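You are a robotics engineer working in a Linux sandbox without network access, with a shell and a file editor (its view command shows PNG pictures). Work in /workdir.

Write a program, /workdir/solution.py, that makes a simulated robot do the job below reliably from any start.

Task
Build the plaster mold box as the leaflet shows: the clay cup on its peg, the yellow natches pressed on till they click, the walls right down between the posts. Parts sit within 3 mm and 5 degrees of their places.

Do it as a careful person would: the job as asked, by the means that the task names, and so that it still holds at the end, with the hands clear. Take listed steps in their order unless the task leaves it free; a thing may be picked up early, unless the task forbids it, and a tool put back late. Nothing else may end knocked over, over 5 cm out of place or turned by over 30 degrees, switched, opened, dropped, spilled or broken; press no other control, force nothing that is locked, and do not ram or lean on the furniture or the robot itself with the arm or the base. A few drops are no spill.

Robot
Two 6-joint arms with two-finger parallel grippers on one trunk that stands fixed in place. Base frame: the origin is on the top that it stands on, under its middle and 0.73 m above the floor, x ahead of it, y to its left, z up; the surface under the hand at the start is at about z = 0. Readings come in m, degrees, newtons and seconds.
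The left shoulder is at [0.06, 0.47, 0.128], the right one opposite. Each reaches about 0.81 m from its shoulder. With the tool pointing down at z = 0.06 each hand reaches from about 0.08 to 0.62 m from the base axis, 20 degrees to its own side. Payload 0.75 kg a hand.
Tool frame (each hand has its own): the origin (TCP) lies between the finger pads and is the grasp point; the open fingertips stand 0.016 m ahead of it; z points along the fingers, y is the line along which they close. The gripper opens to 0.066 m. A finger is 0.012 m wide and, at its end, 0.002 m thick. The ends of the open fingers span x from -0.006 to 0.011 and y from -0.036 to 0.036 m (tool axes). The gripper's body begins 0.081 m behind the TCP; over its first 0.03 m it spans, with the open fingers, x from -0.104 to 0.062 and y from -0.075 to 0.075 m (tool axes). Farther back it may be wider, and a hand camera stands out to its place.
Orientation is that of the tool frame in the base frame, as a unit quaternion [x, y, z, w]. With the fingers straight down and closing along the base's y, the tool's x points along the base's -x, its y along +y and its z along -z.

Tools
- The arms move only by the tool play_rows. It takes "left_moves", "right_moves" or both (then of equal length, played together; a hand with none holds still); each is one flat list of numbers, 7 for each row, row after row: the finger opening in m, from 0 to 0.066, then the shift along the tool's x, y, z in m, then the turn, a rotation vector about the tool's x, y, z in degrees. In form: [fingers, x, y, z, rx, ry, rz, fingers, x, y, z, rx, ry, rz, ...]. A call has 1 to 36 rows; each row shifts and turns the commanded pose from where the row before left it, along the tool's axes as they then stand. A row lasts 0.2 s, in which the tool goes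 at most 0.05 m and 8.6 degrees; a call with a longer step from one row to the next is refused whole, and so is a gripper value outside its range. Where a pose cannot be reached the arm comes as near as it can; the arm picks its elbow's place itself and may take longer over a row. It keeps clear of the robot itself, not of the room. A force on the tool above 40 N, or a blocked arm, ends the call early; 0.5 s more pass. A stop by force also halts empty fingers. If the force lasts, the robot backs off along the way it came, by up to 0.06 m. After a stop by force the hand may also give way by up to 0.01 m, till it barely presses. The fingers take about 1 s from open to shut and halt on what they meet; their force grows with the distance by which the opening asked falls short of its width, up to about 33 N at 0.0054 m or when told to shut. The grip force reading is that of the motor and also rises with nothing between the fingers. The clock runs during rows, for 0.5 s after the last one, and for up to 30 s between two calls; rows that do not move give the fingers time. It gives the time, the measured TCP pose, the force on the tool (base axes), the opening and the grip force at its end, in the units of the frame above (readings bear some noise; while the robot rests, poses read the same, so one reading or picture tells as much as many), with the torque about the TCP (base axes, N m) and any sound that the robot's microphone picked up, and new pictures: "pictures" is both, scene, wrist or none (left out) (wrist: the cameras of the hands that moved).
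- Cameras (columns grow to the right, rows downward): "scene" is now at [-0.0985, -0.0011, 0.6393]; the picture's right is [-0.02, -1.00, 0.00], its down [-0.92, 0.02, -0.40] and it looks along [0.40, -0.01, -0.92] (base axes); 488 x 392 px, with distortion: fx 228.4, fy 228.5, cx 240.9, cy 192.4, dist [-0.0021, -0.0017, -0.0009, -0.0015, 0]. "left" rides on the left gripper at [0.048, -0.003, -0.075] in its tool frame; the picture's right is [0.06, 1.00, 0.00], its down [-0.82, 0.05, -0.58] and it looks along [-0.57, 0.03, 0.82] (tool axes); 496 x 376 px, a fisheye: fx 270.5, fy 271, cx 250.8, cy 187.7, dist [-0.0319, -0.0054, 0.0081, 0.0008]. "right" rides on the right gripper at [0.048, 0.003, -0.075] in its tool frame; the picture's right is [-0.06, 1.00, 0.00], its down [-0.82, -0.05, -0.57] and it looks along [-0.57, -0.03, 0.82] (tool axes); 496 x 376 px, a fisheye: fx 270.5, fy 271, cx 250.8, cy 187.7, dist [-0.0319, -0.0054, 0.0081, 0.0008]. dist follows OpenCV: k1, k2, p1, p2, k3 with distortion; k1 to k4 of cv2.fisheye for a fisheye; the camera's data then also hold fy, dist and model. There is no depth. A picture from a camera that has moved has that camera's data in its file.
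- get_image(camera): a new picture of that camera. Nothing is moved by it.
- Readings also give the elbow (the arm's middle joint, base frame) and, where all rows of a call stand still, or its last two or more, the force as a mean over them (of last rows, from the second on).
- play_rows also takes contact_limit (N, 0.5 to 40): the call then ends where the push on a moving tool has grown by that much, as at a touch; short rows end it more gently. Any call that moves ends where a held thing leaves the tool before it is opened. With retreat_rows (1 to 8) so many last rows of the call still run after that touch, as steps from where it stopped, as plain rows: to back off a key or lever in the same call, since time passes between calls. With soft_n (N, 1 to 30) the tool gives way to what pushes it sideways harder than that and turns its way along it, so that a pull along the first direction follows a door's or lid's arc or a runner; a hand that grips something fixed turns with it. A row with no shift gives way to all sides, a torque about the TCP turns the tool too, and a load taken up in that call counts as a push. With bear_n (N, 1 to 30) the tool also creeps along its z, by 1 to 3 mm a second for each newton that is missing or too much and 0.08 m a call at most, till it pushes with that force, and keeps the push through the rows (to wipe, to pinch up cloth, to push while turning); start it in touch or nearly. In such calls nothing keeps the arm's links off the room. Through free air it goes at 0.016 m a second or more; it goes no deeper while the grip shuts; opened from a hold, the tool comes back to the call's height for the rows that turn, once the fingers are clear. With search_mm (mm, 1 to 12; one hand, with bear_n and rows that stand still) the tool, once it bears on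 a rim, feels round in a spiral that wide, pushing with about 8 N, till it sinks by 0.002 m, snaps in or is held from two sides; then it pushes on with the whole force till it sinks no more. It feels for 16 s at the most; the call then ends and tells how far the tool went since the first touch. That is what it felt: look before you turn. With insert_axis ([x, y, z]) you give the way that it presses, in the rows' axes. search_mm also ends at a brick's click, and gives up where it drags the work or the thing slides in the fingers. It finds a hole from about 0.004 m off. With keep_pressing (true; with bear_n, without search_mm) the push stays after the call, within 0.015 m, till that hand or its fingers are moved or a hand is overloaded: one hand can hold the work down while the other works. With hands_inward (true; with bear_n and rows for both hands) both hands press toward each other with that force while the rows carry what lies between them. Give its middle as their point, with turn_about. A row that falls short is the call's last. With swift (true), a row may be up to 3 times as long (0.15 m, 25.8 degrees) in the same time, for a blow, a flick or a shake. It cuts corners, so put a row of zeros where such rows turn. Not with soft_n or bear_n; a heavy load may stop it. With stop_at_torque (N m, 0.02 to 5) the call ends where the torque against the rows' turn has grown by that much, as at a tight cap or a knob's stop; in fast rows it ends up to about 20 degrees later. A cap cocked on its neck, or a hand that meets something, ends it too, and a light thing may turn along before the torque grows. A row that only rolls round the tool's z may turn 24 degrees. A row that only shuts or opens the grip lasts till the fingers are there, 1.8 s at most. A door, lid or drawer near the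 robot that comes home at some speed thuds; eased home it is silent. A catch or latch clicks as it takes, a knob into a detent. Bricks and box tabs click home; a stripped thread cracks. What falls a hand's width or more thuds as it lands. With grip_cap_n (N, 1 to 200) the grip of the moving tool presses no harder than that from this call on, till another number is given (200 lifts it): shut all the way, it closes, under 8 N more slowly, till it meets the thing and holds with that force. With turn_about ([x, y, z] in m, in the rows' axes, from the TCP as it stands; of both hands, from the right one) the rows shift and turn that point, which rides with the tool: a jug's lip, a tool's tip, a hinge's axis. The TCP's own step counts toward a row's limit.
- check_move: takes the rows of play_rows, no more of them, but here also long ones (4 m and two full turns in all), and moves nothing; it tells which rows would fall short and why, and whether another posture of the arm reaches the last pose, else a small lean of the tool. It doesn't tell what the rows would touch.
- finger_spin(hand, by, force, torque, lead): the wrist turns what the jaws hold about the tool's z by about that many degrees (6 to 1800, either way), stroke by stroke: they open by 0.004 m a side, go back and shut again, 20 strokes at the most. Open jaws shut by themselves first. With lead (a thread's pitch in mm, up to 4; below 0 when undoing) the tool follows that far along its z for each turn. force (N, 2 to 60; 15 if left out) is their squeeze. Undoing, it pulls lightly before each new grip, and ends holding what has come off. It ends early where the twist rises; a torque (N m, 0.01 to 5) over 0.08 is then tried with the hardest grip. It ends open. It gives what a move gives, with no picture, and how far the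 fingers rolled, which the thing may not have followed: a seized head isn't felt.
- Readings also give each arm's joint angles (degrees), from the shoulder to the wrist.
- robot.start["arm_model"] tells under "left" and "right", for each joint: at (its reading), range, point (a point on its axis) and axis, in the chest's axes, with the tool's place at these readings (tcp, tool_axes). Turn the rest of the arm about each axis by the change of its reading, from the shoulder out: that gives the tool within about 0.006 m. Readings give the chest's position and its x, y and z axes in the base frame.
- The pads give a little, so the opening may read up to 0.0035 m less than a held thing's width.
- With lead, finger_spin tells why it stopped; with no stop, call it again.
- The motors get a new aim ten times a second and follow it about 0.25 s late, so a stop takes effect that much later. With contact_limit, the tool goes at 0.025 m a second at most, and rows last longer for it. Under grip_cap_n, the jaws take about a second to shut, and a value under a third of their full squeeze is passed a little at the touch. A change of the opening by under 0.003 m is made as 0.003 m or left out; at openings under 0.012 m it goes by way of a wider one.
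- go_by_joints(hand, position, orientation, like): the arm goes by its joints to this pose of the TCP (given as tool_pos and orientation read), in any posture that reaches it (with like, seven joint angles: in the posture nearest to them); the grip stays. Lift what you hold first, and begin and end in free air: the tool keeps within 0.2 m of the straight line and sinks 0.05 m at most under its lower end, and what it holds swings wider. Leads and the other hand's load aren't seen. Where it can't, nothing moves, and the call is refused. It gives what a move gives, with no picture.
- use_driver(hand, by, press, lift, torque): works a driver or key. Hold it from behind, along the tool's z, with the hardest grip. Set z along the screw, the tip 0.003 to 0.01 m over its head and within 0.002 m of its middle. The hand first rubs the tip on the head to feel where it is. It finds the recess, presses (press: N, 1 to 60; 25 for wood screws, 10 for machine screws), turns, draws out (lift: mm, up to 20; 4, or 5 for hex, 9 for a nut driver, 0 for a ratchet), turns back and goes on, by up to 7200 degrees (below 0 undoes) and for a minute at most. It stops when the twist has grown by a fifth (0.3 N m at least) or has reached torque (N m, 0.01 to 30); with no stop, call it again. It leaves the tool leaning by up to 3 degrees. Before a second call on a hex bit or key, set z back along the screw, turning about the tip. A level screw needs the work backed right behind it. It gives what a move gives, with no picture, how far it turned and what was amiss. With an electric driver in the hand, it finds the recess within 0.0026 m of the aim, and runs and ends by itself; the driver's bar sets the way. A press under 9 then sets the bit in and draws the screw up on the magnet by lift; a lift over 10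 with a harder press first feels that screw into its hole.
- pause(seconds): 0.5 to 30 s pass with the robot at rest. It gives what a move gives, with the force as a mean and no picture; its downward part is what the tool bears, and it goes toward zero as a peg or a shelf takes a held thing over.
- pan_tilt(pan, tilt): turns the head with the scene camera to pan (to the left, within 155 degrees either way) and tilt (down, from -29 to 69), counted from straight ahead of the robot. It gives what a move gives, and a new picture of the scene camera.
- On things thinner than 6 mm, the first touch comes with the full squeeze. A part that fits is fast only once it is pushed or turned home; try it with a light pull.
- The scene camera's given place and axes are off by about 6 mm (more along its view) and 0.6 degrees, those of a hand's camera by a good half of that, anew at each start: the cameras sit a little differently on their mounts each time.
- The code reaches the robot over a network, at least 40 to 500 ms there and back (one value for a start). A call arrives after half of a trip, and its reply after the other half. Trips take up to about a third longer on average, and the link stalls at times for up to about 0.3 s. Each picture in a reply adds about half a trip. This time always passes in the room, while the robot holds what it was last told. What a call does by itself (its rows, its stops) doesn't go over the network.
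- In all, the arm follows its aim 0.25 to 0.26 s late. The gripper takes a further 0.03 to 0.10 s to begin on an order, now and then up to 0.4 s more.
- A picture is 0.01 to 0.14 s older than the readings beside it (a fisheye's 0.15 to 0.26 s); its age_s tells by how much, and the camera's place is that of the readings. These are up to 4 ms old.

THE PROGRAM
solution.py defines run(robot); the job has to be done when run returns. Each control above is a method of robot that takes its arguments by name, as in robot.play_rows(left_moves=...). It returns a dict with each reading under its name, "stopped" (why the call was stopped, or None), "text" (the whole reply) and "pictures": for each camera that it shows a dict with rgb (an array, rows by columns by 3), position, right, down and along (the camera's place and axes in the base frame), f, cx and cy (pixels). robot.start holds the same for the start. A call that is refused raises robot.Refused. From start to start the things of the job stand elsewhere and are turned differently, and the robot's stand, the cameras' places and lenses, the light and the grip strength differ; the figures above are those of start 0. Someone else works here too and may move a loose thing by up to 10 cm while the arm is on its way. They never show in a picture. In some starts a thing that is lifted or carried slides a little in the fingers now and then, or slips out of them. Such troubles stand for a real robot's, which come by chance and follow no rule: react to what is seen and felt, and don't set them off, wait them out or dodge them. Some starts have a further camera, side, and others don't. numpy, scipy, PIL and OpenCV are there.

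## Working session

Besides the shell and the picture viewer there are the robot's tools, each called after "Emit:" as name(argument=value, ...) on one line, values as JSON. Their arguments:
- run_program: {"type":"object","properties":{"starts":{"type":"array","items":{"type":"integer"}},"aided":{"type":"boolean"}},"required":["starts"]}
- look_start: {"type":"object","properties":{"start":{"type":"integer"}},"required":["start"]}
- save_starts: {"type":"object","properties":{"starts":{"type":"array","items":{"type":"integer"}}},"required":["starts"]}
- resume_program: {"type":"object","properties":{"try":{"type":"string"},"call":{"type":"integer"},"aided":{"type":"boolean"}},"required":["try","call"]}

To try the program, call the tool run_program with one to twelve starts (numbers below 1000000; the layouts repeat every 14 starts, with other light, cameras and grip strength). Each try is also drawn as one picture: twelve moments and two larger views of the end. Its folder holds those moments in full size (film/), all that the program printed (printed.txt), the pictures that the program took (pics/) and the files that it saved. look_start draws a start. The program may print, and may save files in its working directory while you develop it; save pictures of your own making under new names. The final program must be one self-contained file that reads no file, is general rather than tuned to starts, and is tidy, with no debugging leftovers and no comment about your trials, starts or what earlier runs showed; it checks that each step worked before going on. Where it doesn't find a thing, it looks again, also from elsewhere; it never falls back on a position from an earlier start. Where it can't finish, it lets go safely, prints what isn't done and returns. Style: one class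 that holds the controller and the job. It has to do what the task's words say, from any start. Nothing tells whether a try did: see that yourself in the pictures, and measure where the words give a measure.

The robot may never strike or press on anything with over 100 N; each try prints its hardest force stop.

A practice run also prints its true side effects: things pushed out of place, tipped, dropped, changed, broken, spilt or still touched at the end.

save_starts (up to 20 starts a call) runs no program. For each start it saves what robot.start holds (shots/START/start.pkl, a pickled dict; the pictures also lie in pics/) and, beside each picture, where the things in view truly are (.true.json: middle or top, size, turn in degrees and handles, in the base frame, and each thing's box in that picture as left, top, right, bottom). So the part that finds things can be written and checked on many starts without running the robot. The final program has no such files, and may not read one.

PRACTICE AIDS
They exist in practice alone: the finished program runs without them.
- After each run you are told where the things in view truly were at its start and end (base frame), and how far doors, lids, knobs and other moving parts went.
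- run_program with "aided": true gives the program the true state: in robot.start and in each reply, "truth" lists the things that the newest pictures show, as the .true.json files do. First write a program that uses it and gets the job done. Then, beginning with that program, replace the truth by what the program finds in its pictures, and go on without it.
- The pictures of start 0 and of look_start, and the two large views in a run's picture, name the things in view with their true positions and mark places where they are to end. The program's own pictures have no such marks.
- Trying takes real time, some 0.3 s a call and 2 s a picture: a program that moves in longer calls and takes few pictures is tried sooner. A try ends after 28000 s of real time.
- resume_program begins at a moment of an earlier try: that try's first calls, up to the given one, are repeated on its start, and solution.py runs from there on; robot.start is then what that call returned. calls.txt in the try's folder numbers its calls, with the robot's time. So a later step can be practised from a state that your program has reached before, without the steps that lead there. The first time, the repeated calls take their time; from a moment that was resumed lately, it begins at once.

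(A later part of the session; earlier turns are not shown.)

```bash
cd /workdir && cat src/a_head.py src/b_kin.py
```

```text
"""Builds the plaster mold box: clay cup, three natches, four corner posts, four walls."""
from itertools import product
from types import SimpleNamespace

import cv2
import numpy as np
from scipy.optimize import least_squares
from scipy.spatial.transform import Rotation

# Sizes of the kit, in metres.
BOARD_HALF, BOARD_TOP = 0.100, 0.028
SOCKET_AT, SOCKET_HALF, SOCKET_DEPTH = 0.070, 0.0124, 0.018
POST_HALF, POST_LENGTH, SLOT_HALF, CORE_HALF = 0.012, 0.098, 0.0037, 0.006
PEG_HEIGHT, STUD_HEIGHT = 0.012, 0.004
WALL_HALF, WALL_THICK, WALL_HEIGHT, RACK_FLOOR, RACK_TOP = 0.0635, 0.006, 0.076, 0.012, 0.024

# The robot.
JOINTS = [0, 1, 3, 4, 5, 6]
STIFFNESS = np.array([43.0, 265.0, 227.0, 10.4, 37.0, 10.4])
OPEN = 0.066
PAD, TIP = np.array([0.004, 0.0, 0.012]), np.array([0.0025, 0.0, 0.016])
CARRY = 0.125
FIXED = 1e-5  # The spread of something that a fit is not to change.
UP = np.array([0.0, 0.0, 1.0])
AROUND = np.array([(np.cos(a), np.sin(a)) for a in np.linspace(0, 2 * np.pi, 60, endpoint=False)])
# Straight silhouette edges of a finger: (x, distance outward from the pad, z) at both ends.
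FINGER_EDGES = np.array([[[8.76, 3.14, 13.26], [14.75, 15.66, -15.9]],
                         [[-3.62, 0.62, 9.29], [-17.16, 4.49, -29.76]]]) * 1e-3
# Spread of an arm's unknowns: base pose, joint offsets, camera mount, sag under gravity.
CALIBRATION_SPREAD = np.r_[[0.001] * 3, 0.004, 0.004, 0.02, 0.015, 0.015, 0.06, 0.03, 0.06,
                           [0.005] * 3, [0.005] * 3, 0.001, 0.002, 0.015, 0.015]


class Trouble(Exception):
    """A step did not work out."""


def pose(rotation=np.eye(3), position=(0, 0, 0)):
    out = np.eye(4)
    out[:3, :3], out[:3, 3] = rotation, position
    return out


def shift(x=0.0, y=0.0, z=0.0):
    return pose(position=(x, y, z))


def turn(vector):
    """Rotation matrices of rotation vectors."""
    vector = np.asarray(vector, float)
    angle = np.linalg.norm(vector, axis=-1)[..., None, None] + 1e-12
    cross = np.cross(np.eye(3), vector[..., None, :]) / angle
    return np.eye(3) + np.sin(angle) * cross + (1 - np.cos(angle)) * cross @ cross


def standing(x, y, z=0.0, yaw=0.0):
    return pose(turn(UP * yaw), (x, y, z))


def pointing(position, yaw, pitch=0.0):
    """A tool pose: fingers down, camera facing `yaw`, fingers swung forward by `pitch`."""
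    return pose(turn(UP * yaw) @ turn([0, np.pi - pitch, 0]), position)


def exp(x):
    return pose(turn(x[3:6]), x[:3])


def log(T):
    return np.concatenate([T[..., :3, 3], Rotation.from_matrix(T[..., :3, :3]).as_rotvec()], -1)


def inv(T):
    return np.linalg.inv(T)


def apply(T, points):
    return np.asarray(points) @ T[:3, :3].T + T[:3, 3]


def unit(v):
    return v / (np.linalg.norm(v, axis=-1, keepdims=True) + 1e-12)


def yaw_of(T):
    return np.arctan2(T[1, 0], T[0, 0])


def lying(place):
    return place[2, 2] < 0.7


def wrap(angle, period=2 * np.pi):
    return (angle + period / 2) % period - period / 2


def sample(image, pixels, outside=0.0):
    grid = pixels.reshape(-1, pixels.shape[-2], 2).astype(np.float32)
    values = cv2.remap(image, grid[..., 0], grid[..., 1], cv2.INTER_LINEAR, borderValue=outside)
    return values.reshape(pixels.shape[:-1] + image.shape[2:])


def strokes(segments, spacing, margin, least=2):
    """Points along line segments, with the direction of the segment at each."""
    points, tangents = [], []
    for a, b in np.asarray(segments, float):
        length = np.linalg.norm(b - a)
        along = np.linspace(margin, length - margin, max(least, round(length / spacing)))
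        points.append(a + along[:, None] * (b - a) / length)
        tangents.append(np.tile((b - a) / length, (len(along), 1)))
    return np.vstack(points), np.vstack(tangents)


def ring(corners, z):
    """The sides of a level polygon as segments."""
    points = np.c_[corners, np.full(len(corners), z)]
    return np.stack([points, np.roll(points, -1, 0)], 1)


def rectangle(half_x, half_y, x=0.0, y=0.0):
    return np.array([(1, 1), (-1, 1), (-1, -1), (1, -1)]) * (half_x, half_y) + (x, y)


def block(place, half, rounding=0.0):
    return SimpleNamespace(place=place, half=np.array(half), rounding=rounding)


def cloud(low, high, spacing):
    """A grid of points that fills a box given in mm."""
    axes = [np.linspace(a, b, int(np.ceil((b - a) / spacing)) + 1) for a, b in zip(low, high)]
    return np.stack(np.meshgrid(*axes), -1).reshape(-1, 3) * 1e-3


def drum(radius, low, high, x=0.0, y=0.0):
    return block(shift(x, y, (low + high) / 2), (radius, radius, (high - low) / 2), radius)


def lathed(profile, colour, **more):
    """A round kind of part: its (radius, height) profile in mm and the colour mix that it stands out in."""
    angles = np.linspace(0, 2 * np.pi, 48, endpoint=False)
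    points = np.vstack([np.c_[r * np.cos(angles), r * np.sin(angles), 0 * angles + z] for r, z in profile]) * 1e-3
    radius, height = points[:, 0].max(), points[:, 2].max()
    return SimpleNamespace(points=points, colour=np.float32(colour), height=height, symmetry=0,
                           signal="tint", key=np.ones(len(AROUND), bool),
                           body=[drum(radius, 0, 0.68 * height), drum(0.85 * radius, 0, height)],
                           half=(radius, radius), pitches=(0, -12, 12, -24, 24), **more)


def outlined(points, tangents, solids, **more):
    """A model of straight edges, which its solids may hide."""
    return SimpleNamespace(points=points, tangents=tangents, solids=solids, signal="layers", height=points[:, 2].max(), **more)


def extruded(outline, height, bars, spacing, least, **more):
    """A kind of part with straight edges, made of upright bars (half x, half y, x, y)."""
    low, high = ring(outline, 0), ring(outline, height)
    outer = np.abs(outline).max(1) > CORE_HALF
    points, tangents = map(np.vstack, zip(strokes(np.r_[low, high], spacing, 0.0015, least),
                                          strokes(np.stack([low[outer, 0], high[outer, 0]], 1), 0.008, 0.004)))
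    solids = [block(shift(x, y, height / 2), (a, b, height / 2)) for a, b, x, y in bars]
    return outlined(points, tangents, solids, outline=outline, half=outline.max(0),
                    body=[block(shift(z=height / 2), (*outline.max(0), height / 2))], **more)


def cut_edge(half, thick, height):
    """The four narrow faces of a plate. A point is on their outline when its face is turned to the eye and the next is not."""
    corners = np.array([(half, 0, height), (-half, 0, height), (-half, 0, 0), (half, 0, 0)])
    normals, across, rows = np.array([(0, 0, 1), (-1, 0, 0), (0, 0, -1), (1, 0, 0)]), np.array([0, thick, 0]), []
    for k in range(4):
        a, b = corners[k - 1], corners[k]
        face = [a + across, b + across, b - across, a - across]
        for side, beyond in enumerate([np.zeros(3), normals[k], np.zeros(3), normals[k - 2]]):
            points, tangents = strokes([(face[side], face[(side + 1) % 4])], 0.009, 0.0012, 8)
            rows += [np.r_[point, tangents[0], normals[k - 1], beyond] for point in points]
    points, tangents, facing, beyond = np.hsplit(np.array(rows), 4)
    return SimpleNamespace(points=points, tangents=tangents, facing=facing, beyond=beyond, signal="tan",
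                           key=(tangents[:, 0] == 0), height=height)


# The hand in its tool frame: slide, camera, bracket and wrist; and one finger, counted outward from its pad.
HAND = np.vstack([cloud((-18, -75, -92), (18, 75, -70), 12), cloud((20, -12, -88), (62, 12, -70), 12),
                  cloud((-110, -25, -132), (-36, 25, -90), 15), cloud((-35, -35, -215), (35, 35, -92), 24)])
FINGER = np.vstack([cloud((-2 - 23 * k, 0, z), (10 + 18 * k, 2 + 26 * k, z), 12)
                    for z in range(17, -70, -7) for k in [min((17 - z) / 56, 1)]])
KNUCKLE = cloud((-20, 12, -70), (22, 82, -38), 10)
# The robot's own mast and arm bases.
FIXTURES = [drum(0.047, 0, 0.05), drum(0.036, 0, 0.1), block(shift(-0.02, 0, 0.3), (0.034, 0.014, 0.3)),
            *[drum(radius, 0, top, 0.06, y) for y in (0.47, -0.47) for radius, top in ((0.105, 0.02), (0.07, 0.15))]]

# The parts, with their origins in the middle of the foot. `grips` are the heights at which the pads may take one,
# and `pitches` are the leans of the hand in degrees.
SLOTTED_SIDE = np.array([(POST_HALF, -SLOT_HALF), (CORE_HALF, -SLOT_HALF), (CORE_HALF, SLOT_HALF),
                         (POST_HALF, SLOT_HALF), (POST_HALF, POST_HALF)])
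BAR_HALF, BAR_AT = (POST_HALF - SLOT_HALF) / 2, (POST_HALF + SLOT_HALF) / 2
CUP = lathed([(26.7, 0), (27, 10), (26.2, 20), (25.1, 28), (24.1, 35), (22.6, 40), (17.2, 50), (14.3, 53.5)], (1, -1, 0),
             name="cup", opening=OPEN, grips=(0.022,))
NATCH = lathed([(10.8, 0)] + [(11.2 * np.cos(a), 10.5 + 9.5 * np.sin(a)) for a in np.linspace(0, np.pi / 2, 8)],
               (0.5, 0.5, -1), name="natch", opening=0.036, grips=(0.009,))
POST = extruded(np.vstack([SLOTTED_SIDE @ turn(UP * k * np.pi / 2)[:2, :2].T for k in range(4)]), POST_LENGTH,
                [(CORE_HALF, CORE_HALF, 0, 0)] + [(BAR_HALF, BAR_HALF, x, y) for x, y in rectangle(BAR_AT, BAR_AT)],
                0.003, 2, name="post", symmetry=4, opening=0.038, grips=(0.05, 0.063, 0.076),
                pitches=(10, 20, 0, -10))
WALL = extruded(rectangle(WALL_HALF, WALL_THICK / 2), WALL_HEIGHT, [(WALL_HALF, WALL_THICK / 2, 0, 0)],
                0.005, 5, name="wall", symmetry=2, opening=0.02, grips=(0.036,),
                pitches=(0, 10))
POST_FACE = np.array([(x * POST_LENGTH / 2, y) for y, xs in [(POST_HALF, (1, -1)), (SLOT_HALF, (-1, 1)), (-SLOT_HALF, (1, -1)),
                                                            (-POST_HALF, (-1, 1))] for x in xs])
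STEEP_PITCHES = (36, -32, 52, -38, -50, 62, -62, 75, -75, 90, -90, 110, -110, 128, -128, 150, -150)
WALL_EDGE = cut_edge(WALL_HALF, WALL_THICK / 2 - 0.00025, WALL_HEIGHT)
POST_TOPS = outlined(*strokes(np.vstack([ring(POST.outline + at, POST_LENGTH - SOCKET_DEPTH)
                                         for at in rectangle(SOCKET_AT, SOCKET_AT)]), 0.003, 0.0015), [])


class MoldBoxJob:
    """Controller and job. All positions are in the base frame, as the hand cameras see them."""

    def __init__(self, robot):
        self.robot = robot
        self.left, self.right = self.make_arm("left", 1), self.make_arm("right", -1)
        self.board, self.leaflet = None, []
        self.loose, self.goals, self.retrying = [], [], False

    # ---------------------------------------------------------------- kinematics

    def make_arm(self, name, side):
        start = self.robot.start
        model, chest = start["arm_model"][name], np.array(start["chest position"])
        tool_axes = Rotation.from_matrix(np.array(model["tool_axes"]).T).as_matrix()
        arm = SimpleNamespace(
            name=name, side=side, q0=np.radians(model["at"])[JOINTS],
            points=np.array(model["point"])[JOINTS] + chest, axes=unit(np.array(model["axis"])[JOINTS]),
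            limits=np.radians(model["range"])[JOINTS], tool0=pose(tool_axes, model["tcp"] + chest),
            calibration=np.zeros(len(CALIBRATION_SPREAD)), views=[], bias=np.zeros(6), opening=OPEN,
            pushing=None, lead=np.zeros(6), held=None, hold=None, heard="", surveyed=False, gain=None)
        self.read(arm, start)
        picture = start["pictures"][name]
        axes = Rotation.from_matrix(np.c_[picture["right"], picture["down"], picture["along"]]).as_matrix()
        arm.mount = inv(arm.tool0) @ pose(axes, picture["position"])
        arm.aim, arm.anchored = arm.q + self.sag(arm, arm.q), False
        return arm

    @staticmethod
    def chain(arm, q):
        """Tool pose as the motors would read it, and each joint's axis and place."""
        turns = turn(arm.axes * (q - arm.q0)[..., None])
        link = np.broadcast_to(np.eye(4), turns.shape[:-2] + (4, 4)).copy()
        link[..., :3, :3] = turns
        link[..., :3, 3] = arm.points - (turns @ arm.points[..., None])[..., 0]
        for j in range(1, 6):
            link[..., j, :, :] = link[..., j - 1, :, :] @ link[..., j, :, :]
        axes = (link[..., :3, :3] @ arm.axes[..., None])[..., 0]
        points = (link[..., :3, :3] @ arm.points[..., None])[..., 0] + link[..., :3, 3]
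        return link[..., 5, :, :] @ arm.tool0, axes, points

    def jacobian(self, arm, q):
        tool, axes, points = self.chain(arm, q)
        return np.c_[np.cross(axes, tool[:3, 3] - points), axes].T

    def gravity(self, arm, q):
        """Rough torque of the arm's own weight about each joint."""
        tool, axes, points = self.chain(arm, q)
        weights = [(1, 8.0, (points[..., 1, :] + points[..., 2, :]) / 2),
                   (3, 8.0, 0.25 * points[..., 2, :] + 0.75 * points[..., 4, :]),
                   (4, 9.0, tool[..., :3, 3] - 0.11 * tool[..., :3, 2])]
        torque = np.zeros(q.shape)
        for last, weight, centre in weights:
            about = (axes * np.cross(centre[..., None, :] - points, -weight * UP)).sum(-1)
            torque[..., :last + 1] += about[..., :last + 1]
        return torque

    def tool(self, arm, q=None, calibration=None):
        """Where the tool truly is at the motor readings q."""
        q = arm.q if q is None else q
        c = arm.calibration if calibration is None else calibration
        bent = q + np.r_[0, c[6:11]] + np.r_[0, c[17:21], 0] * self.gravity(arm, q)
        base = shift(*arm.points[0])
        return base @ exp(c[:6]) @ inv(base) @ self.chain(arm, bent)[0]

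    @staticmethod
    def lens(arm, calibration=None):
        """The camera's pose in the tool frame."""
        return arm.mount @ exp((arm.calibration if calibration is None else calibration)[11:17])

    def solve(self, arm, target, q=None):
        """Motor readings that put the tool at the target, or None where it is out of easy reach."""
        if q is None:
            wrist = apply(target, (0, 0, -0.2)) - arm.points[1]
            home = self.chain(arm, arm.q0)[2][4] - arm.points[1]
            swing = wrap(np.arctan2(wrist[1], wrist[0]) - np.arctan2(home[1], home[0]))
            q = np.array([arm.q0[0] + swing * arm.axes[0, 2], 0.0, 1.6, 0.0, 1.5, 0.0])
            roll = log(inv(self.chain(arm, q)[0]) @ target)[5]
            q[5] = roll * np.sign(arm.axes[5] @ arm.tool0[:3, 2])
        for _ in range(40):
            now = self.tool(arm, q)
            error = np.r_[target[:3, 3] - now[:3, 3], log(target @ inv(now))[3:]]
            if np.abs(error).max() < 1e-5:
                within = (q > arm.limits[:, 0] + 0.05) & (q < arm.limits[:, 1] - 0.05)
                return q if within.all() and q[2] > 0.3 and q[4] > 0.35 else None
            jacobian = self.jacobian(arm, q)
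            step = np.linalg.solve(jacobian.T @ jacobian + 1e-5 * np.eye(6), jacobian.T @ error)
            q = q + step * min(1.0, 0.4 / np.abs(step).max())
        return None

    # ---------------------------------------------------------------- motion

    def read(self, arm, reply):
        """Takes the arm's state from a reply; the tool pose refines the coarse joint readings."""
        q = np.radians(reply[arm.name + "_joint angles"])[JOINTS]
        seen = pose(Rotation.from_quat(reply[arm.name + "_orientation"]).as_matrix(), reply[arm.name + "_tool_pos"])
        tool = self.chain(arm, q)[0]
        error = np.r_[seen[:3, 3] - tool[:3, 3], log(seen @ inv(tool))[3:]]
        weight = np.repeat([10.0, 1.7], 3)
        system = np.r_[self.jacobian(arm, q) * weight[:, None], np.eye(6)]
        arm.q = q + np.linalg.lstsq(system, np.r_[error * weight, np.zeros(6)], rcond=None)[0]
        arm.width, arm.reply = reply[arm.name + "_width"], reply
        arm.heard += "".join(line for line in reply["text"].splitlines() if line.startswith("heard"))

    def sag(self, arm, q):
        """How far each joint's aim must lie from where it is to rest."""
        return np.radians([0, -0.135, -0.11, 0, 0, 0]) * self.gravity(arm, q) + arm.bias

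    def friction(self, arm, q):
        """How far each joint trails its aim while it moves."""
        return np.radians([0.15, 0.2, 0.42, 0.2, 0.2, 0.15]
                          + np.array([0, 0.07, 0, 0, 0, 0]) * np.abs(self.gravity(arm, q)))

    def rows(self, arm, aims):
        """The rows that take the arm's aim through these joint positions."""
        tools = self.chain(arm, np.array([arm.aim, *aims]))[0]
        steps = log(inv(tools[:-1]) @ tools[1:])
        rows = np.c_[np.full(len(steps), arm.opening), steps[:, :3], np.degrees(steps[:, 3:])]
        return {arm.name + "_moves": rows.ravel().tolist()}

    def play(self, arm, aims, **options):
        """Plays one row for each joint aim, split up where a step is too long."""
        steps, last = [], arm.aim
        for aim in aims:
            step = log(inv(self.chain(arm, last)[0]) @ self.chain(arm, aim)[0])
            count = int(max(np.linalg.norm(step[:3]) / 0.04, np.linalg.norm(step[3:]) / 0.13)) + 1
            steps += [last + (aim - last) * (k + 1) / count for k in range(count)]
            last = aim
        pictures = options.pop("pictures", "none")
        for first in range(0, len(steps), 36):
            reply = self.robot.play_rows(**self.rows(arm, steps[first:first + 36]), **options,
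                                         pictures=pictures if first + 36 >= len(steps) else "none")
            self.read(arm, reply)
            arm.aim = steps[first:first + 36][-1]
            if reply["stopped"] or "out of reach" in reply["text"]:
                arm.aim, arm.anchored = arm.q + self.sag(arm, arm.q), False
                return False
        return True

    def anchor(self, arm):
        """Gives the arm an absolute aim at the place where it stands, in free air."""
        arm.bias = np.zeros(6)
        aim = arm.q + self.sag(arm, arm.q)
        tool = self.chain(arm, aim)[0]
        try:
            self.read(arm, self.robot.go_by_joints(
                hand=arm.name, position=tool[:3, 3].tolist(),
                orientation=Rotation.from_matrix(tool[:3, :3]).as_quat().tolist(),
                like=np.degrees(np.insert(aim, 2, 0.0)).tolist()))
        except self.robot.Refused:
            return
        arm.aim, arm.anchored = aim, True

    def follow(self, arm, path, learn=True, **options):
        """Goes through joint positions, leading each joint by its friction, and comes to rest."""
        path, arm.pushing, arm.lead = np.array([arm.q] + list(path)), None, np.zeros(6)
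        steps = np.diff(path, axis=0)
        lead = np.tanh(steps / (np.radians(0.06) / len(steps)))
        aims = path[1:] + self.sag(arm, path[1:]) + lead * self.friction(arm, path[1:])
        rest = path[-1] + self.sag(arm, path[-1])
        if not self.play(arm, [*aims, aims[-1], aims[-1]] + [rest] * (3 if "pictures" in options else 1), **options):
            return False
        if learn:
            arm.bias += 0.3 * np.clip(path[-1] - arm.q, -0.02, 0.02)
        return True

    def line(self, arm, target, step=0.012, start=None):
        """Joint positions along the straight line to the target."""
        q = arm.q if start is None else start
        begin = self.tool(arm, q)
        way = np.r_[target[:3, 3] - begin[:3, 3], log(target @ inv(begin))[3:]]
        count = int(max(np.linalg.norm(way[:3]) / step, np.linalg.norm(way[3:]) / 0.08)) + 1
        path = []
        for k in np.arange(1, count + 1) / count:
            q = self.solve(arm, pose(turn(k * way[3:]) @ begin[:3, :3], begin[:3, 3] + k * way[:3]), q)
            if q is None:
                raise Trouble(f"the {arm.name} arm cannot reach its goal")
            path.append(q)
        return path

    def move(self, arm, target, step=0.012, **options):
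        if not self.follow(arm, self.line(arm, target, step), **options):
            raise Trouble(f"the {arm.name} arm was stopped on its way")

    def swing(self, arm, target):
        """Joint positions to the target by way of the free lane between the mast and the leaflet."""
        goal = self.solve(arm, target)
        if goal is None:
            raise Trouble(f"the {arm.name} arm cannot reach its goal")
        ends = self.tool(arm)[:3, 3], target[:3, 3]
        route = np.array([ends[0], *ends, ends[1]])
        if np.linalg.norm(ends[1] - ends[0]) > 0.1:
            route[1:3, 0], route[1:3, 2] = np.clip(route[1:3, 0], 0.13, 0.26), route[:, 2].max()
        way = np.r_[0, np.cumsum(np.linalg.norm(np.diff(route, axis=0), axis=1) + 1e-6)]
        count = int(max(np.abs(goal - arm.q).max() / 0.09, way[-1] / 0.025)) + 3
        path = []
        for k in (1 - np.cos(np.pi * np.arange(1, count + 1) / count)) / 4 + np.arange(1, count + 1) / count / 2:
            q = arm.q + k * (goal - arm.q)
            position = [np.interp(k * way[-1], way, route[:, axis]) for axis in range(3)]
            path.append(self.solve(arm, pose(self.tool(arm, q)[:3, :3], position), q))
        return [q for q in path if q is not None]

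    def travel(self, arm, target, **options):
        if not self.follow(arm, self.swing(arm, target), **options):
            raise Trouble(f"the {arm.name} arm was stopped on its way")

    def settle(self, arm, target, tolerance, point=(0, 0, 0), tries=5):
        """Corrects the arm till a point of the tool is where the target has it."""
        for _ in range(tries):
            miss = apply(target, point) - apply(self.tool(arm), point)
            if np.linalg.norm(miss * (1, 1, 0.5)) < tolerance:
                return True
            self.move(arm, target)
        return False

    def push(self, arm, stages, point, **options):
        """Goes through (tool pose, force, rows) stages, bearing with each force at a point of the tool."""
        aims, (q, force) = [], arm.pushing or (arm.q, np.zeros(3))
        for target, next_force, count in stages:
            goal = self.solve(arm, target, q)
            if goal is None:
                raise Trouble(f"the {arm.name} arm cannot reach its goal")
            moving = np.tanh((goal - q) / np.radians(0.06))
            arm.lead = np.where(np.abs(goal - q) > 1e-4, moving, arm.lead)
            for k in np.arange(1, count + 1) / count:
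                now = q + k * (goal - q)
                place = apply(self.tool(arm, now), point)
                lever = [apply(self.tool(arm, now + 1e-4 * joint), point) - place for joint in np.eye(6)]
                torque = np.array(lever) / 1e-4 @ (force + k * (next_force - force))
                aims.append(now + self.sag(arm, now) + arm.lead * self.friction(arm, now) + torque / STIFFNESS)
            q, force = goal, np.asarray(next_force, float)
        arm.pushing = q, force
        return self.play(arm, aims + aims[-1:], **options)

    def fingers(self, arm, opening, **options):
        arm.opening = opening
        self.play(arm, [arm.aim] * 3, **options)
```

```bash
cd /workdir && cat src/c_see.py src/d_parts.py
```

```text
    # ---------------------------------------------------------------- pictures

    def view(self, arm):
        """The hand camera's picture at the arm's present place."""
        if arm.name not in arm.reply["pictures"]:
            self.play(arm, [arm.aim], pictures="wrist")
        return self.develop(arm, arm.reply["pictures"][arm.name])

    @staticmethod
    def balance(image):
        """Gains that make the table, the most common of the nearly neutral colours, a standard grey."""
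        colours = image[::2, ::2].reshape(-1, 3)
        colours = colours[(colours.min(1) > 60) & (colours.max(1) < 245)]
        hues, grey = np.log(colours / colours[:, 1:2]), np.zeros(3)
        for radius in (0.3, 0.15, 0.08):
            near = np.linalg.norm(hues - grey, axis=1) < radius
            grey = np.median(hues[near], 0)
        return 160 / np.median(colours[near], 0)

    def develop(self, arm, picture):
        image = picture["rgb"].astype(np.float32)
        if arm.gain is None:
            arm.gain = self.balance(image)
        image = np.minimum(image * arm.gain, 255)
        view = SimpleNamespace(
            arm=arm, image=image, q=arm.q, width=arm.width, camera=self.tool(arm) @ self.lens(arm),
            focal=np.array([picture["f"], picture["fy"]]), centre=np.array([picture["cx"], picture["cy"]]),
            distortion=np.array(picture["dist"]), blue=image[..., 2] - image[..., 0])
        view.tint = -200 * view.blue / (image[..., 0] + image[..., 2] + 20)
        view.layers, view.tan = np.dstack([image, view.tint]), np.maximum(np.minimum(view.tint, 150 - view.tint), 0)
        soft = cv2.GaussianBlur(image, (0, 0), 1)
        dark = ((soft.max(2) < 78) & (soft[..., 2] - soft[..., 0] < 14)).astype(np.uint8)
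        dark = cv2.morphologyEx(dark, cv2.MORPH_OPEN, np.ones((5, 5), np.uint8))
        labels = cv2.connectedComponents(dark)[1]
        at_border = np.unique(np.r_[labels[:, 0], labels[:, -1], labels[-1]])
        own = np.isin(labels, at_border[at_border > 0]).astype(np.uint8)
        for side in (1, -1):
            knuckle = self.project(view, (KNUCKLE + (0, arm.width / 2, 0)) * (1, side, 1), self.lens(arm))
            cv2.fillConvexPoly(own, cv2.convexHull(knuckle.astype(np.int32)), 1)
        view.free = 1 - cv2.dilate(own, np.ones((5, 5), np.uint8)).astype(np.float32)
        return view

    @staticmethod
    def project(view, points, camera=None):
        seen = apply(inv(view.camera if camera is None else camera), points)
        radius = np.hypot(seen[..., 0], seen[..., 1]) + 1e-12
        angle = np.minimum(np.arctan2(radius, seen[..., 2]), 1.6)
        bent = angle * np.polyval(np.r_[view.distortion[::-1], 1], angle ** 2)
        return seen[..., :2] * (bent / radius)[..., None] * view.focal + view.centre

    @staticmethod
    def ground(view, pixels, z):
        """Where the rays through the pixels meet the level z."""
        flat = (np.asarray(pixels, float) - view.centre) / view.focal
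        angle = bent = np.linalg.norm(flat, axis=-1, keepdims=True) + 1e-12
        for _ in range(6):
            angle = bent / np.polyval(np.r_[view.distortion[::-1], 1], angle ** 2)
        rays = np.concatenate([flat * np.sin(angle) / bent, np.cos(angle)], -1) @ view.camera[:3, :3].T
        return view.camera[:3, 3] + rays * (z - view.camera[2, 3]) / np.minimum(rays[..., 2:], -1e-3)

    def normals(self, view, points, tangents, camera=None):
        """Pixels of edge points, and their normals: outward for an outline that runs anticlockwise."""
        pixels = self.project(view, points, camera)
        along = unit(self.project(view, points + 1e-4 * tangents, camera) - pixels)
        return pixels, np.c_[-along[:, 1], along[:, 0]]

    @staticmethod
    def edges(signal, pixels, normals, reach):
        """The nearest strong fall of the signal along each normal: its place, height and inner value."""
        steps = np.arange(-reach - 1.5, reach + 1.51, 0.5)
        profile = sample(signal, pixels[:, None] + steps[:, None] * normals[:, None])
        fall, steps = profile[:, :-4] - profile[:, 4:], steps[2:-2]
        if fall.ndim == 3:
            fall = np.linalg.norm(fall, axis=2)
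        peak = np.zeros(fall.shape, bool)
        peak[:, 1:-1] = (fall[:, 1:-1] >= fall[:, :-2]) & (fall[:, 1:-1] > fall[:, 2:])
        rows = np.arange(len(pixels))
        best = np.clip((peak * fall * np.exp(-0.5 * (steps / reach) ** 2)).argmax(1), 1, len(steps) - 2)
        before, height, after = fall[rows, best - 1], fall[rows, best], fall[rows, best + 1]
        offset = steps[best] + np.clip(0.25 * (before - after) / (before - 2 * height + after - 1e-6), -0.5, 0.5)
        return pixels + offset[:, None] * normals, height * peak[rows, best], profile[rows, best]

    @staticmethod
    def in_sight(view, pixels, normals):
        return sample(view.free, np.stack([pixels - 2 * normals, pixels + 2 * normals], 1)).min(1) > 0.99

    # ---------------------------------------------------------------- board and calibration

    def spot_board(self, view):
        """Rough pose of the board from the blue square with its four dark sockets."""
        cell = 0.002
        blue = np.where(view.blue > 0.3 * view.image[..., 2] + 5, 1, -1).astype(np.float32) * view.free
        blue[view.image[..., 2] < 85] = -view.free[view.image[..., 2] < 85]
        x, y = np.abs(np.meshgrid(*[np.arange(-65, 66) * cell] * 2))
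        template = np.where(np.maximum(x, y) < BOARD_HALF, 1, -1).astype(np.float32)
        template[(abs(x - SOCKET_AT) < SOCKET_HALF) & (abs(y - SOCKET_AT) < SOCKET_HALF)] = -6
        x, y = np.meshgrid(*[np.arange(-140, 141) * cell] * 2)
        best, found = 2500, None
        for yaw in np.radians(np.arange(-44, 46, 3)):
            frame = standing(0.18, 0, BOARD_TOP, yaw)
            plan = sample(blue, self.project(view, apply(frame, np.stack([x, y, 0 * x], -1))))
            score = cv2.matchTemplate(plan, template, cv2.TM_CCORR)
            row, column = np.unravel_index(score.argmax(), score.shape)
            if score.max() > best:
                best, found = score.max(), frame @ shift((column - 75) * cell, (row - 75) * cell)
        return found

    def fit_board(self, view, board, reaches, spread, pivot, screens=()):
        """The board's pose from its rim and sockets, moved within the spread about the pivot frame.

        Also returns how sure that is, how many edge points fit and how many should be in sight."""
        sockets = [ring(rectangle(SOCKET_HALF, SOCKET_HALF, x, y)[::-1], 0) for x, y in rectangle(SOCKET_AT, SOCKET_AT)]
        points, tangents = map(np.vstack, zip(strokes(ring(rectangle(BOARD_HALF, BOARD_HALF), 0), 0.005, 0.003),
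                                              strokes(np.vstack(sockets), 0.003, 0.0025)))
        shown = ~self.hidden(apply(board, points), view.camera[:3, 3], screens)
        points, tangents, x = points[shown], tangents[shown], np.zeros(6)

        def camera(x):
            return inv(board) @ pivot @ exp(x) @ inv(pivot) @ view.camera
        for reach in reaches:
            pixels, normals = self.normals(view, points, tangents, camera(x))
            found, height, inner = self.edges(view.blue, pixels, normals, reach)
            good = (height > 20) & (inner > 45) & self.in_sight(view, found, normals)

            def misfit(x):
                return ((self.project(view, points[good], camera(x)) - found[good]) * normals[good]).sum(1)
            x, information, share = self.robust_fit(misfit, x, np.asarray(spread), max(reach / 6, 0.35))
        return SimpleNamespace(place=view.camera @ inv(camera(x)), information=information, fitting=share * good.sum(),
                               sight=self.in_sight(view, pixels, normals).sum())

    @staticmethod
    def robust_fit(misfit, x, spread, scale):
        """Least squares on pixel errors with outliers; x is drawn toward zero within its spread.

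        Returns x, what the pixels tell about it (inverse covariance) and the share that fits."""
        for _ in range(4):
            error = misfit(x)
            slope = np.stack([misfit(x + 1e-5 * axis) - error for axis in np.eye(len(x))], 1) / 1e-5
            weighted = slope.T / (1 + (error / scale) ** 2) / (2 * scale) ** 2
            information = weighted @ slope
            x = x - np.linalg.solve(information + np.diag(spread ** -2.0), weighted @ error + x / spread ** 2)
        error = misfit(x)
        return x, information, np.mean(np.abs(error) < 2 * scale) if len(error) else 0.0

    def fit_fingers(self, arm, views):
        """The camera's mount from the outlines of the fingers, and how sure that is."""
        x = np.zeros(6)
        for reach in (25, 15, 8, 4, 2):
            marks = []
            for view in views:
                right = (FINGER_EDGES + (0, view.width / 2, 0))
                right[1] = right[1, ::-1].copy()
                points, tangents = strokes(np.r_[right[:, ::-1], right * (1, -1, 1)], 0.003, 0.0)
                pixels, normals = self.normals(view, points, tangents, arm.mount @ exp(x))
                found, height, inner = self.edges(-np.minimum(view.image.max(2), 110 if reach > 4 else 255),
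                                                  pixels, normals, reach)
                good = (height > 25) & (inner > -85) & (found[:, 0] > 20) & (found[:, 0] < view.image.shape[1] - 20)
                marks.append((view, points[good], found[good], normals[good]))

            def misfit(x):
                return np.concatenate([((self.project(view, points, arm.mount @ exp(x)) - found) * normals).sum(1)
                                       for view, points, found, normals in marks])
            x, information, share = self.robust_fit(misfit, x, CALIBRATION_SPREAD[11:17], max(reach / 5, 0.4))
        return x, information * (share > 0.5)

    @staticmethod
    def whitening(information, floor):
        """Weights for an error with that inverse covariance, trusted no better than the floor."""
        covariance = np.linalg.inv(information + np.eye(6)) + np.diag(np.repeat(floor, 3) ** 2)
        return np.linalg.inv(np.linalg.cholesky(covariance))

    def calibrate(self, arms):
        """Fits the arms' errors and the board's place to all views of the board and the fingers."""
        count = len(CALIBRATION_SPREAD)
        data = [(np.array([view.q for view in arm.views]), inv(np.array([view.over_board for view in arm.views])),
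                 np.array([self.whitening(view.information, (2e-4, 6e-4)) for view in arm.views])) for arm in arms]

        def misfit(x):
            errors, board = [], standing(x[0], x[1], BOARD_TOP, x[2])
            for arm, (q, seen, weights), c in zip(arms, data, x[3:].reshape(-1, count)):
                off = log(seen @ inv(board) @ self.tool(arm, q, c) @ self.lens(arm, c))
                off = (weights @ off[..., None])[..., 0]
                errors += [(off / (1 + (off ** 2).sum(1, keepdims=True) / 30) ** 0.25).ravel(), c / CALIBRATION_SPREAD,
                           self.whitening(arm.fingers[1], (3e-4, 1e-3)) @ (c[11:17] - arm.fingers[0])]
            return np.concatenate(errors)
        start = np.concatenate([[*self.board[:2, 3], yaw_of(self.board)], *[arm.calibration for arm in arms]])
        result = least_squares(misfit, start, x_scale=0.01, max_nfev=25)
        if result.cost > 150:
            raise Trouble("the views of the board do not agree")
        self.board = standing(*result.x[:2], BOARD_TOP, result.x[2])
        for arm, c in zip(arms, result.x[3:].reshape(-1, count)):
            arm.calibration = c
            for view in arm.views:
                view.camera = self.tool(arm, view.q) @ self.lens(arm)

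    def look(self, arm, stops):
        """Views from (x, y, z, yaw, pitch) stops, given for the left arm and mirrored for the right."""
        views = []
        for x, y, z, yaw, pitch in stops:
            target = pointing((x, arm.side * y, z), np.radians(arm.side * yaw), np.radians(pitch))
            if self.solve(arm, target) is None:
                continue
            if self.follow(arm, self.swing(arm, target), pictures="wrist"):
                views.append(self.view(arm))
            else:
                self.anchor(arm)
        return views

    def study_board(self, arm, higher):
        """Looks at the board from several sides to learn the arm's true kinematics."""
        stops = [(0.0, 0.12, 0.21, -90, -12), (0.02, 0.06, 0.19, -50, -8), (0.0, 0.02, 0.14, -90, 0),
                 (0.01, -0.04, 0.15, -80, 14), (0.03, 0.03, 0.18, -150, -12), (-0.02, 0.02, 0.17, -5, -12),
                 (-0.03, 0.09, 0.14, -85, -22), (-0.02, 0.2, 0.19, -90, 8)]
        centre, views, arm.views = (0.175, 0.0), [], []
        for x, y, z, yaw, pitch in stops:
            for view in self.look(arm, [(centre[0] + x, arm.side * centre[1] + y, z + higher, yaw, pitch)]):
                views.append(view)
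                board = self.spot_board(view)
                if board is None:
                    continue
                seen = self.fit_board(view, board, (12, 8, 5, 3, 2, 2), np.repeat([0.02, 0.1], 3), view.camera)
                view.over_board, view.information = inv(seen.place) @ view.camera, seen.information
                if seen.fitting > 70:
                    arm.views.append(view)
                    centre, self.board = board[:2, 3], board
        if len(arm.views) < 4:
            raise Trouble(f"the {arm.name} hand does not find the board")
        self.fingers(arm, 0.025, pictures="wrist")
        arm.fingers = self.fit_fingers(arm, views + [self.view(arm)])
        self.fingers(arm, OPEN)

    def park(self, arm):
        self.travel(arm, pointing((0.22, arm.side * 0.36, 0.24), np.radians(-40 * arm.side)))


    # ---------------------------------------------------------------- parts in pictures

    @staticmethod
    def hidden(points, eye, blocks):
        """Which points lie behind one of the blocks as seen from the eye."""
        behind = np.zeros(len(points), bool)
        for solid in blocks:
            start, end, half = apply(inv(solid.place), points), apply(inv(solid.place), eye), solid.half - 2e-4
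            times = (np.array([-half, half])[:, None] - start) / (end - start + 1e-12)
            behind |= np.maximum(times.min(0).max(1), 0) < np.minimum(times.max(0).min(1), 1)
        return behind

    @staticmethod
    def key(kind, place):
        """Which points of a model tell most; of straight edges, those on the face that is up."""
        if kind.signal != "layers":
            return kind.key
        axis = np.abs(place[2, :3]).argmax()
        heights = kind.points[:, axis] * place[2, axis]
        return heights > heights.max() - 1e-6

    def contour(self, view, kind, place, screens=()):
        """The points of a part whose edges should show in the view: with pixels, normals and whether they are key."""
        eye, key = apply(inv(place), view.camera[:3, 3]), self.key(kind, place)
        if kind.signal == "tint":
            pixels = self.project(view, apply(place, kind.points))
            outermost = (pixels @ AROUND.T).argmax(0)
            points, pixels, normals = kind.points[outermost], pixels[outermost], AROUND
        else:
            if kind.signal == "tan":
                rays = eye - kind.points
                shown = ((rays * kind.facing).sum(1) > 0) & ((rays * kind.beyond).sum(1) <= 0)
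            else:
                shown = ~self.hidden(kind.points, eye, kind.solids)
            points, key = kind.points[shown], key[shown]
            pixels, normals = self.normals(view, points, kind.tangents[shown], inv(place) @ view.camera)
        shown = self.in_sight(view, pixels, normals) & ~self.hidden(apply(place, points), view.camera[:3, 3], screens)
        return points[shown], pixels[shown], normals[shown], key[shown]

    def fit_part(self, views, kind, guess, spread, reaches=(6, 4, 2.5, 2), pivot=None, screens=()):
        """Fits a part's edges in the views, moving it within the spread about the pivot frame.

        The result tells its place, the share of its key outline that is in sight and the share of that which fits
        (quality), and the mean of that share and the one of its other edges (match)."""
        pivot = guess if pivot is None else pivot
        x, rest, rounded = np.zeros(6), inv(pivot) @ guess, kind.signal == "tint"
        nearest = min(np.linalg.norm(view.camera[:3, 3] - apply(guess, UP * kind.height / 2)) for view in views)
        tolerance = max(1.1, 0.17 / nearest) if rounded else 1.1
        for reach in reaches:
            marks, keys = [], []
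            for view in views:
                points, pixels, normals, key = self.contour(view, kind, pivot @ exp(x) @ rest, screens)
                if len(points) > 5:
                    found, height, _ = self.edges(getattr(view, kind.signal), pixels, normals, reach)
                    marks.append((view, points, found + 0.5 * rounded * normals, normals, height > 10))
                    keys.append(key)
            if not marks:
                return SimpleNamespace(kind=kind, place=guess, quality=0.0, match=0.0, sight=0.0)

            def misfit(x):
                place = pivot @ exp(x) @ rest
                return np.concatenate([np.where(strong, ((self.project(view, apply(place, points)) - found) * normals).sum(1), 9)
                                       for view, points, found, normals, strong in marks])
            x = self.robust_fit(misfit, x, np.asarray(spread), max(reach / 4, tolerance / 2.2))[0]
        fits, key = np.abs(misfit(x)) < tolerance, np.concatenate(keys)
        return SimpleNamespace(kind=kind, place=pivot @ exp(x) @ rest, sight=key.sum() / self.key(kind, guess).sum(),
                               quality=min(fits[key].sum() / max(key.sum(), 1), fits.mean() + 0.15),
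                               match=np.mean([fits[group].mean() for group in (key, ~key) if group.any()]))

    @staticmethod
    def grain(image):
        """The direction of the edges in an image, as the cosine and sine of the doubled angle."""
        down, right = (cv2.Sobel(image, cv2.CV_32F, *order, scale=1 / 8).reshape(image.shape) for order in ((0, 1), (1, 0)))
        parts = [(right ** 2 - down ** 2).sum(2), 2 * (right * down).sum(2), (right ** 2 + down ** 2).sum(2)]
        parts = [cv2.GaussianBlur(part, (0, 0), 0.7) for part in parts]
        return cv2.GaussianBlur(np.dstack(parts[:2]) / (parts[2][..., None] + 30), (0, 0), 0.7)

    def spot_outline(self, views, z, outline, angles, cell=0.001):
        """Poses at height z, best first, at which a flat outline lies along edges of the pictures.

        Of several views only what is tan in all of them counts, which leaves what truly lies at that height."""
        middle = np.mean([self.ground(view, (view.centre[0], 130), z) for view in views], 0)
        x, y = np.meshgrid(*[centre + np.arange(-0.22, 0.22, cell) for centre in middle[:2]])
        pixels = [self.project(view, np.stack([x, y, 0 * x + z], -1)) for view in views]
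        free = [sample(view.free, at) > 0.99 for view, at in zip(views, pixels)]
        if len(views) == 1:
            plan = sample(views[0].image, pixels[0])
        else:
            tints = [np.where(shown, sample(view.tint, at), np.nan) for view, at, shown in zip(views, pixels, free)]
            plan = np.maximum(np.nan_to_num(np.fmin.reduce(tints)), 0)[..., None] / 2
        grain = self.grain(plan) * np.any(free, 0)[..., None]
        points, tangents = strokes(ring(outline, 0), cell, cell)
        size = int(np.linalg.norm(outline, axis=1).max() / cell) + 2
        scores = []
        for angle in angles:
            at = np.round(points @ turn(UP * angle).T / cell).astype(int) + size
            doubled = 2 * (np.arctan2(tangents[:, 1], tangents[:, 0]) + angle)
            template = np.zeros((2 * size + 1, 2 * size + 1, 2), np.float32)
            np.add.at(template, (at[:, 1], at[:, 0]), -np.c_[np.cos(doubled), np.sin(doubled)] / len(at))
            scores.append(cv2.matchTemplate(grain, template, cv2.TM_CCORR))
        best, which = np.max(scores, 0), np.argmax(scores, 0)
        rows, columns = np.nonzero((best == cv2.dilate(best, np.ones((9, 9), np.uint8))) & (best > 0.25))
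        order = np.argsort(-best[rows, columns])[:14]
        return [standing(x[r + size, c + size], y[r + size, c + size], z, angles[which[r, c]])
                for r, c in zip(rows[order], columns[order])]

    def spot_round(self, view, kind, floor):
        """Rough places of round parts from their colour and size."""
        soft = cv2.GaussianBlur(view.image, (0, 0), 1)
        mask = (soft @ kind.colour > np.maximum(30, (0.3 if kind is CUP else 0.45) * soft[..., 0])).astype(np.uint8)
        _, _, stats, centres = cv2.connectedComponentsWithStats(mask)
        middles = self.ground(view, centres[1:], floor + kind.height / 2)
        sizes = view.focal[0] * kind.half[0] / np.linalg.norm(middles - view.camera[:3, 3], axis=1)
        shares = stats[1:, 4] / (np.pi * sizes ** 2)
        return [shift(*middle[:2], floor) for middle, share in zip(middles, shares) if 0.4 < share < 2]

    def spot_upright(self, views, kind, floor):
        """Rough poses at which a part of that kind may stand at that level."""
        if kind.signal == "tint":
            return [place for view in views for place in self.spot_round(view, kind, floor)]
        top = floor + kind.height
        if kind is WALL:
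            found = self.spot_outline(views, top, kind.outline, np.radians(np.arange(0, 180, 1.5)), 0.0015)
        else:
            found = [place for view in views
                     for place in self.spot_outline([view], top, kind.outline, np.radians(np.arange(0, 90, 6)))[:8]]
        return [place @ shift(z=-kind.height) for place in found]

    def spot_fallen(self, views, kind, floor):
        """Rough poses at which a part of that kind may lie at that level."""
        if kind is POST:
            angles, thick = np.radians(np.arange(0, 180, 3)), 2 * POST_HALF
            return [self.laid(kind, place @ shift(z=-thick)) for view in views
                    for place in self.spot_outline([view], floor + thick, POST_FACE, angles, 0.0015)[:3]]
        spots = []
        for spot in self.spot_upright(views, kind, floor):
            if all(np.linalg.norm(spot - other.place) > 0.008 for other in spots):
                spots.append(self.confirm(views, kind, spot))
        return [self.laid(kind, spot.place @ standing(0, 0, 0, yaw), tilt) for spot in spots if 0.3 < spot.quality < 0.92
                for yaw, tilt in np.radians(list(product(range(0, 360, 30), (90, 150))))]

    def spot(self, views, kind):
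        """Rough poses of loose parts; after a mishap also of those that have fallen over or on to the board."""
        if kind is WALL:
            return [place for place in self.spot_upright(views, kind, RACK_FLOOR) if not self.over_board(place)]
        floors, ways = ((0, BOARD_TOP), (self.spot_upright, self.spot_fallen)) if self.retrying else ((0,), (self.spot_upright,))
        return [place for floor, way in product(floors, ways) for place in way(views, kind, floor)
                if self.over_board(place @ shift(z=kind.height / 2)) == (floor > 0)]

    @staticmethod
    def laid(kind, spot, tilt=np.pi / 2):
        """The pose of a part that lies along the x axis of a spot."""
        tilted = pose(turn([0, tilt, 0])) @ shift(z=-kind.height / 2)
        return spot @ shift(z=-apply(tilted, kind.points)[:, 2].min()) @ tilted

    def confirm(self, views, kind, guess, screens=()):
        """Fits a part near the guess: one that stands stays upright at its height, one that lies may slope."""
        pivot = shift(*apply(guess, UP * kind.height / 2))
        if lying(guess) and kind is POST:
            seen = self.fit_part(views, kind, guess, np.repeat([0.005, 0.1], 3), (10, 6, 4, 2.5, 2), pivot, screens)
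            roll = wrap(np.arctan2(seen.place[2, 1], seen.place[2, 0]), np.pi / 2)
            seen.place = seen.place @ standing(0, 0, 0, roll)
            return seen
        if lying(guess):
            spread, pivot = (0.005, 0.005, 0.005, 0.4, 0.4, FIXED), guess @ shift(z=kind.height / 2)
            return self.fit_part(views, kind, guess, spread, pivot=pivot, screens=screens)
        if kind is WALL:
            screens = [*screens, block(guess, (0.3, 0.3, RACK_TOP - RACK_FLOOR + 0.002))]
        spread = (0.005, 0.005, FIXED, FIXED, FIXED, 0.1 if kind.symmetry else FIXED)
        return self.fit_part(views, kind, guess, spread, pivot=pivot, screens=screens)

    def detect(self, views, kind):
        """The loose parts of that kind that the views bear out. One counts as fallen only if that fits clearly better."""
        seated, found = self.seated(), []
        parts = [self.confirm(views, kind, guess, self.bodies(seated)) for guess in self.spot(views, kind)]
        for part in sorted(parts, key=lambda part: 0.1 * lying(part.place) - part.quality):
            if part.quality > 0.7 and part.sight > 0.7 and all(self.gap(part, other) > -0.004 for other in seated) \
                    and all(self.gap(part, other) > (-0.004 if lying(part.place) else 0.002) for other in found):
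                found.append(part)
        return found

    @staticmethod
    def bodies(parts):
        return [block(part.place @ solid.place, solid.half, solid.rounding) for part in parts for solid in part.kind.body]

    def gap(self, part, other):
        """Roughly the free distance between the middle of one part and the body of another."""
        return self.distance(apply(part.place, [(0, 0, 0.01)]), self.bodies([other]))[0] - part.kind.half[1]

    @staticmethod
    def distance(points, blocks):
        """Each point's signed distance from the nearest of the blocks."""
        nearest = np.full(len(points), np.inf)
        for solid in blocks:
            beyond = np.abs(apply(inv(solid.place), points)) - solid.half
            corner = beyond[:, :2] + solid.rounding
            aside = np.linalg.norm(np.maximum(corner, 0), axis=1) + np.minimum(corner.max(1), 0) - solid.rounding
            both = np.c_[aside, beyond[:, 2]]
            nearest = np.minimum(nearest, np.linalg.norm(np.maximum(both, 0), axis=1) + np.minimum(both.max(1), 0))
        return nearest
```

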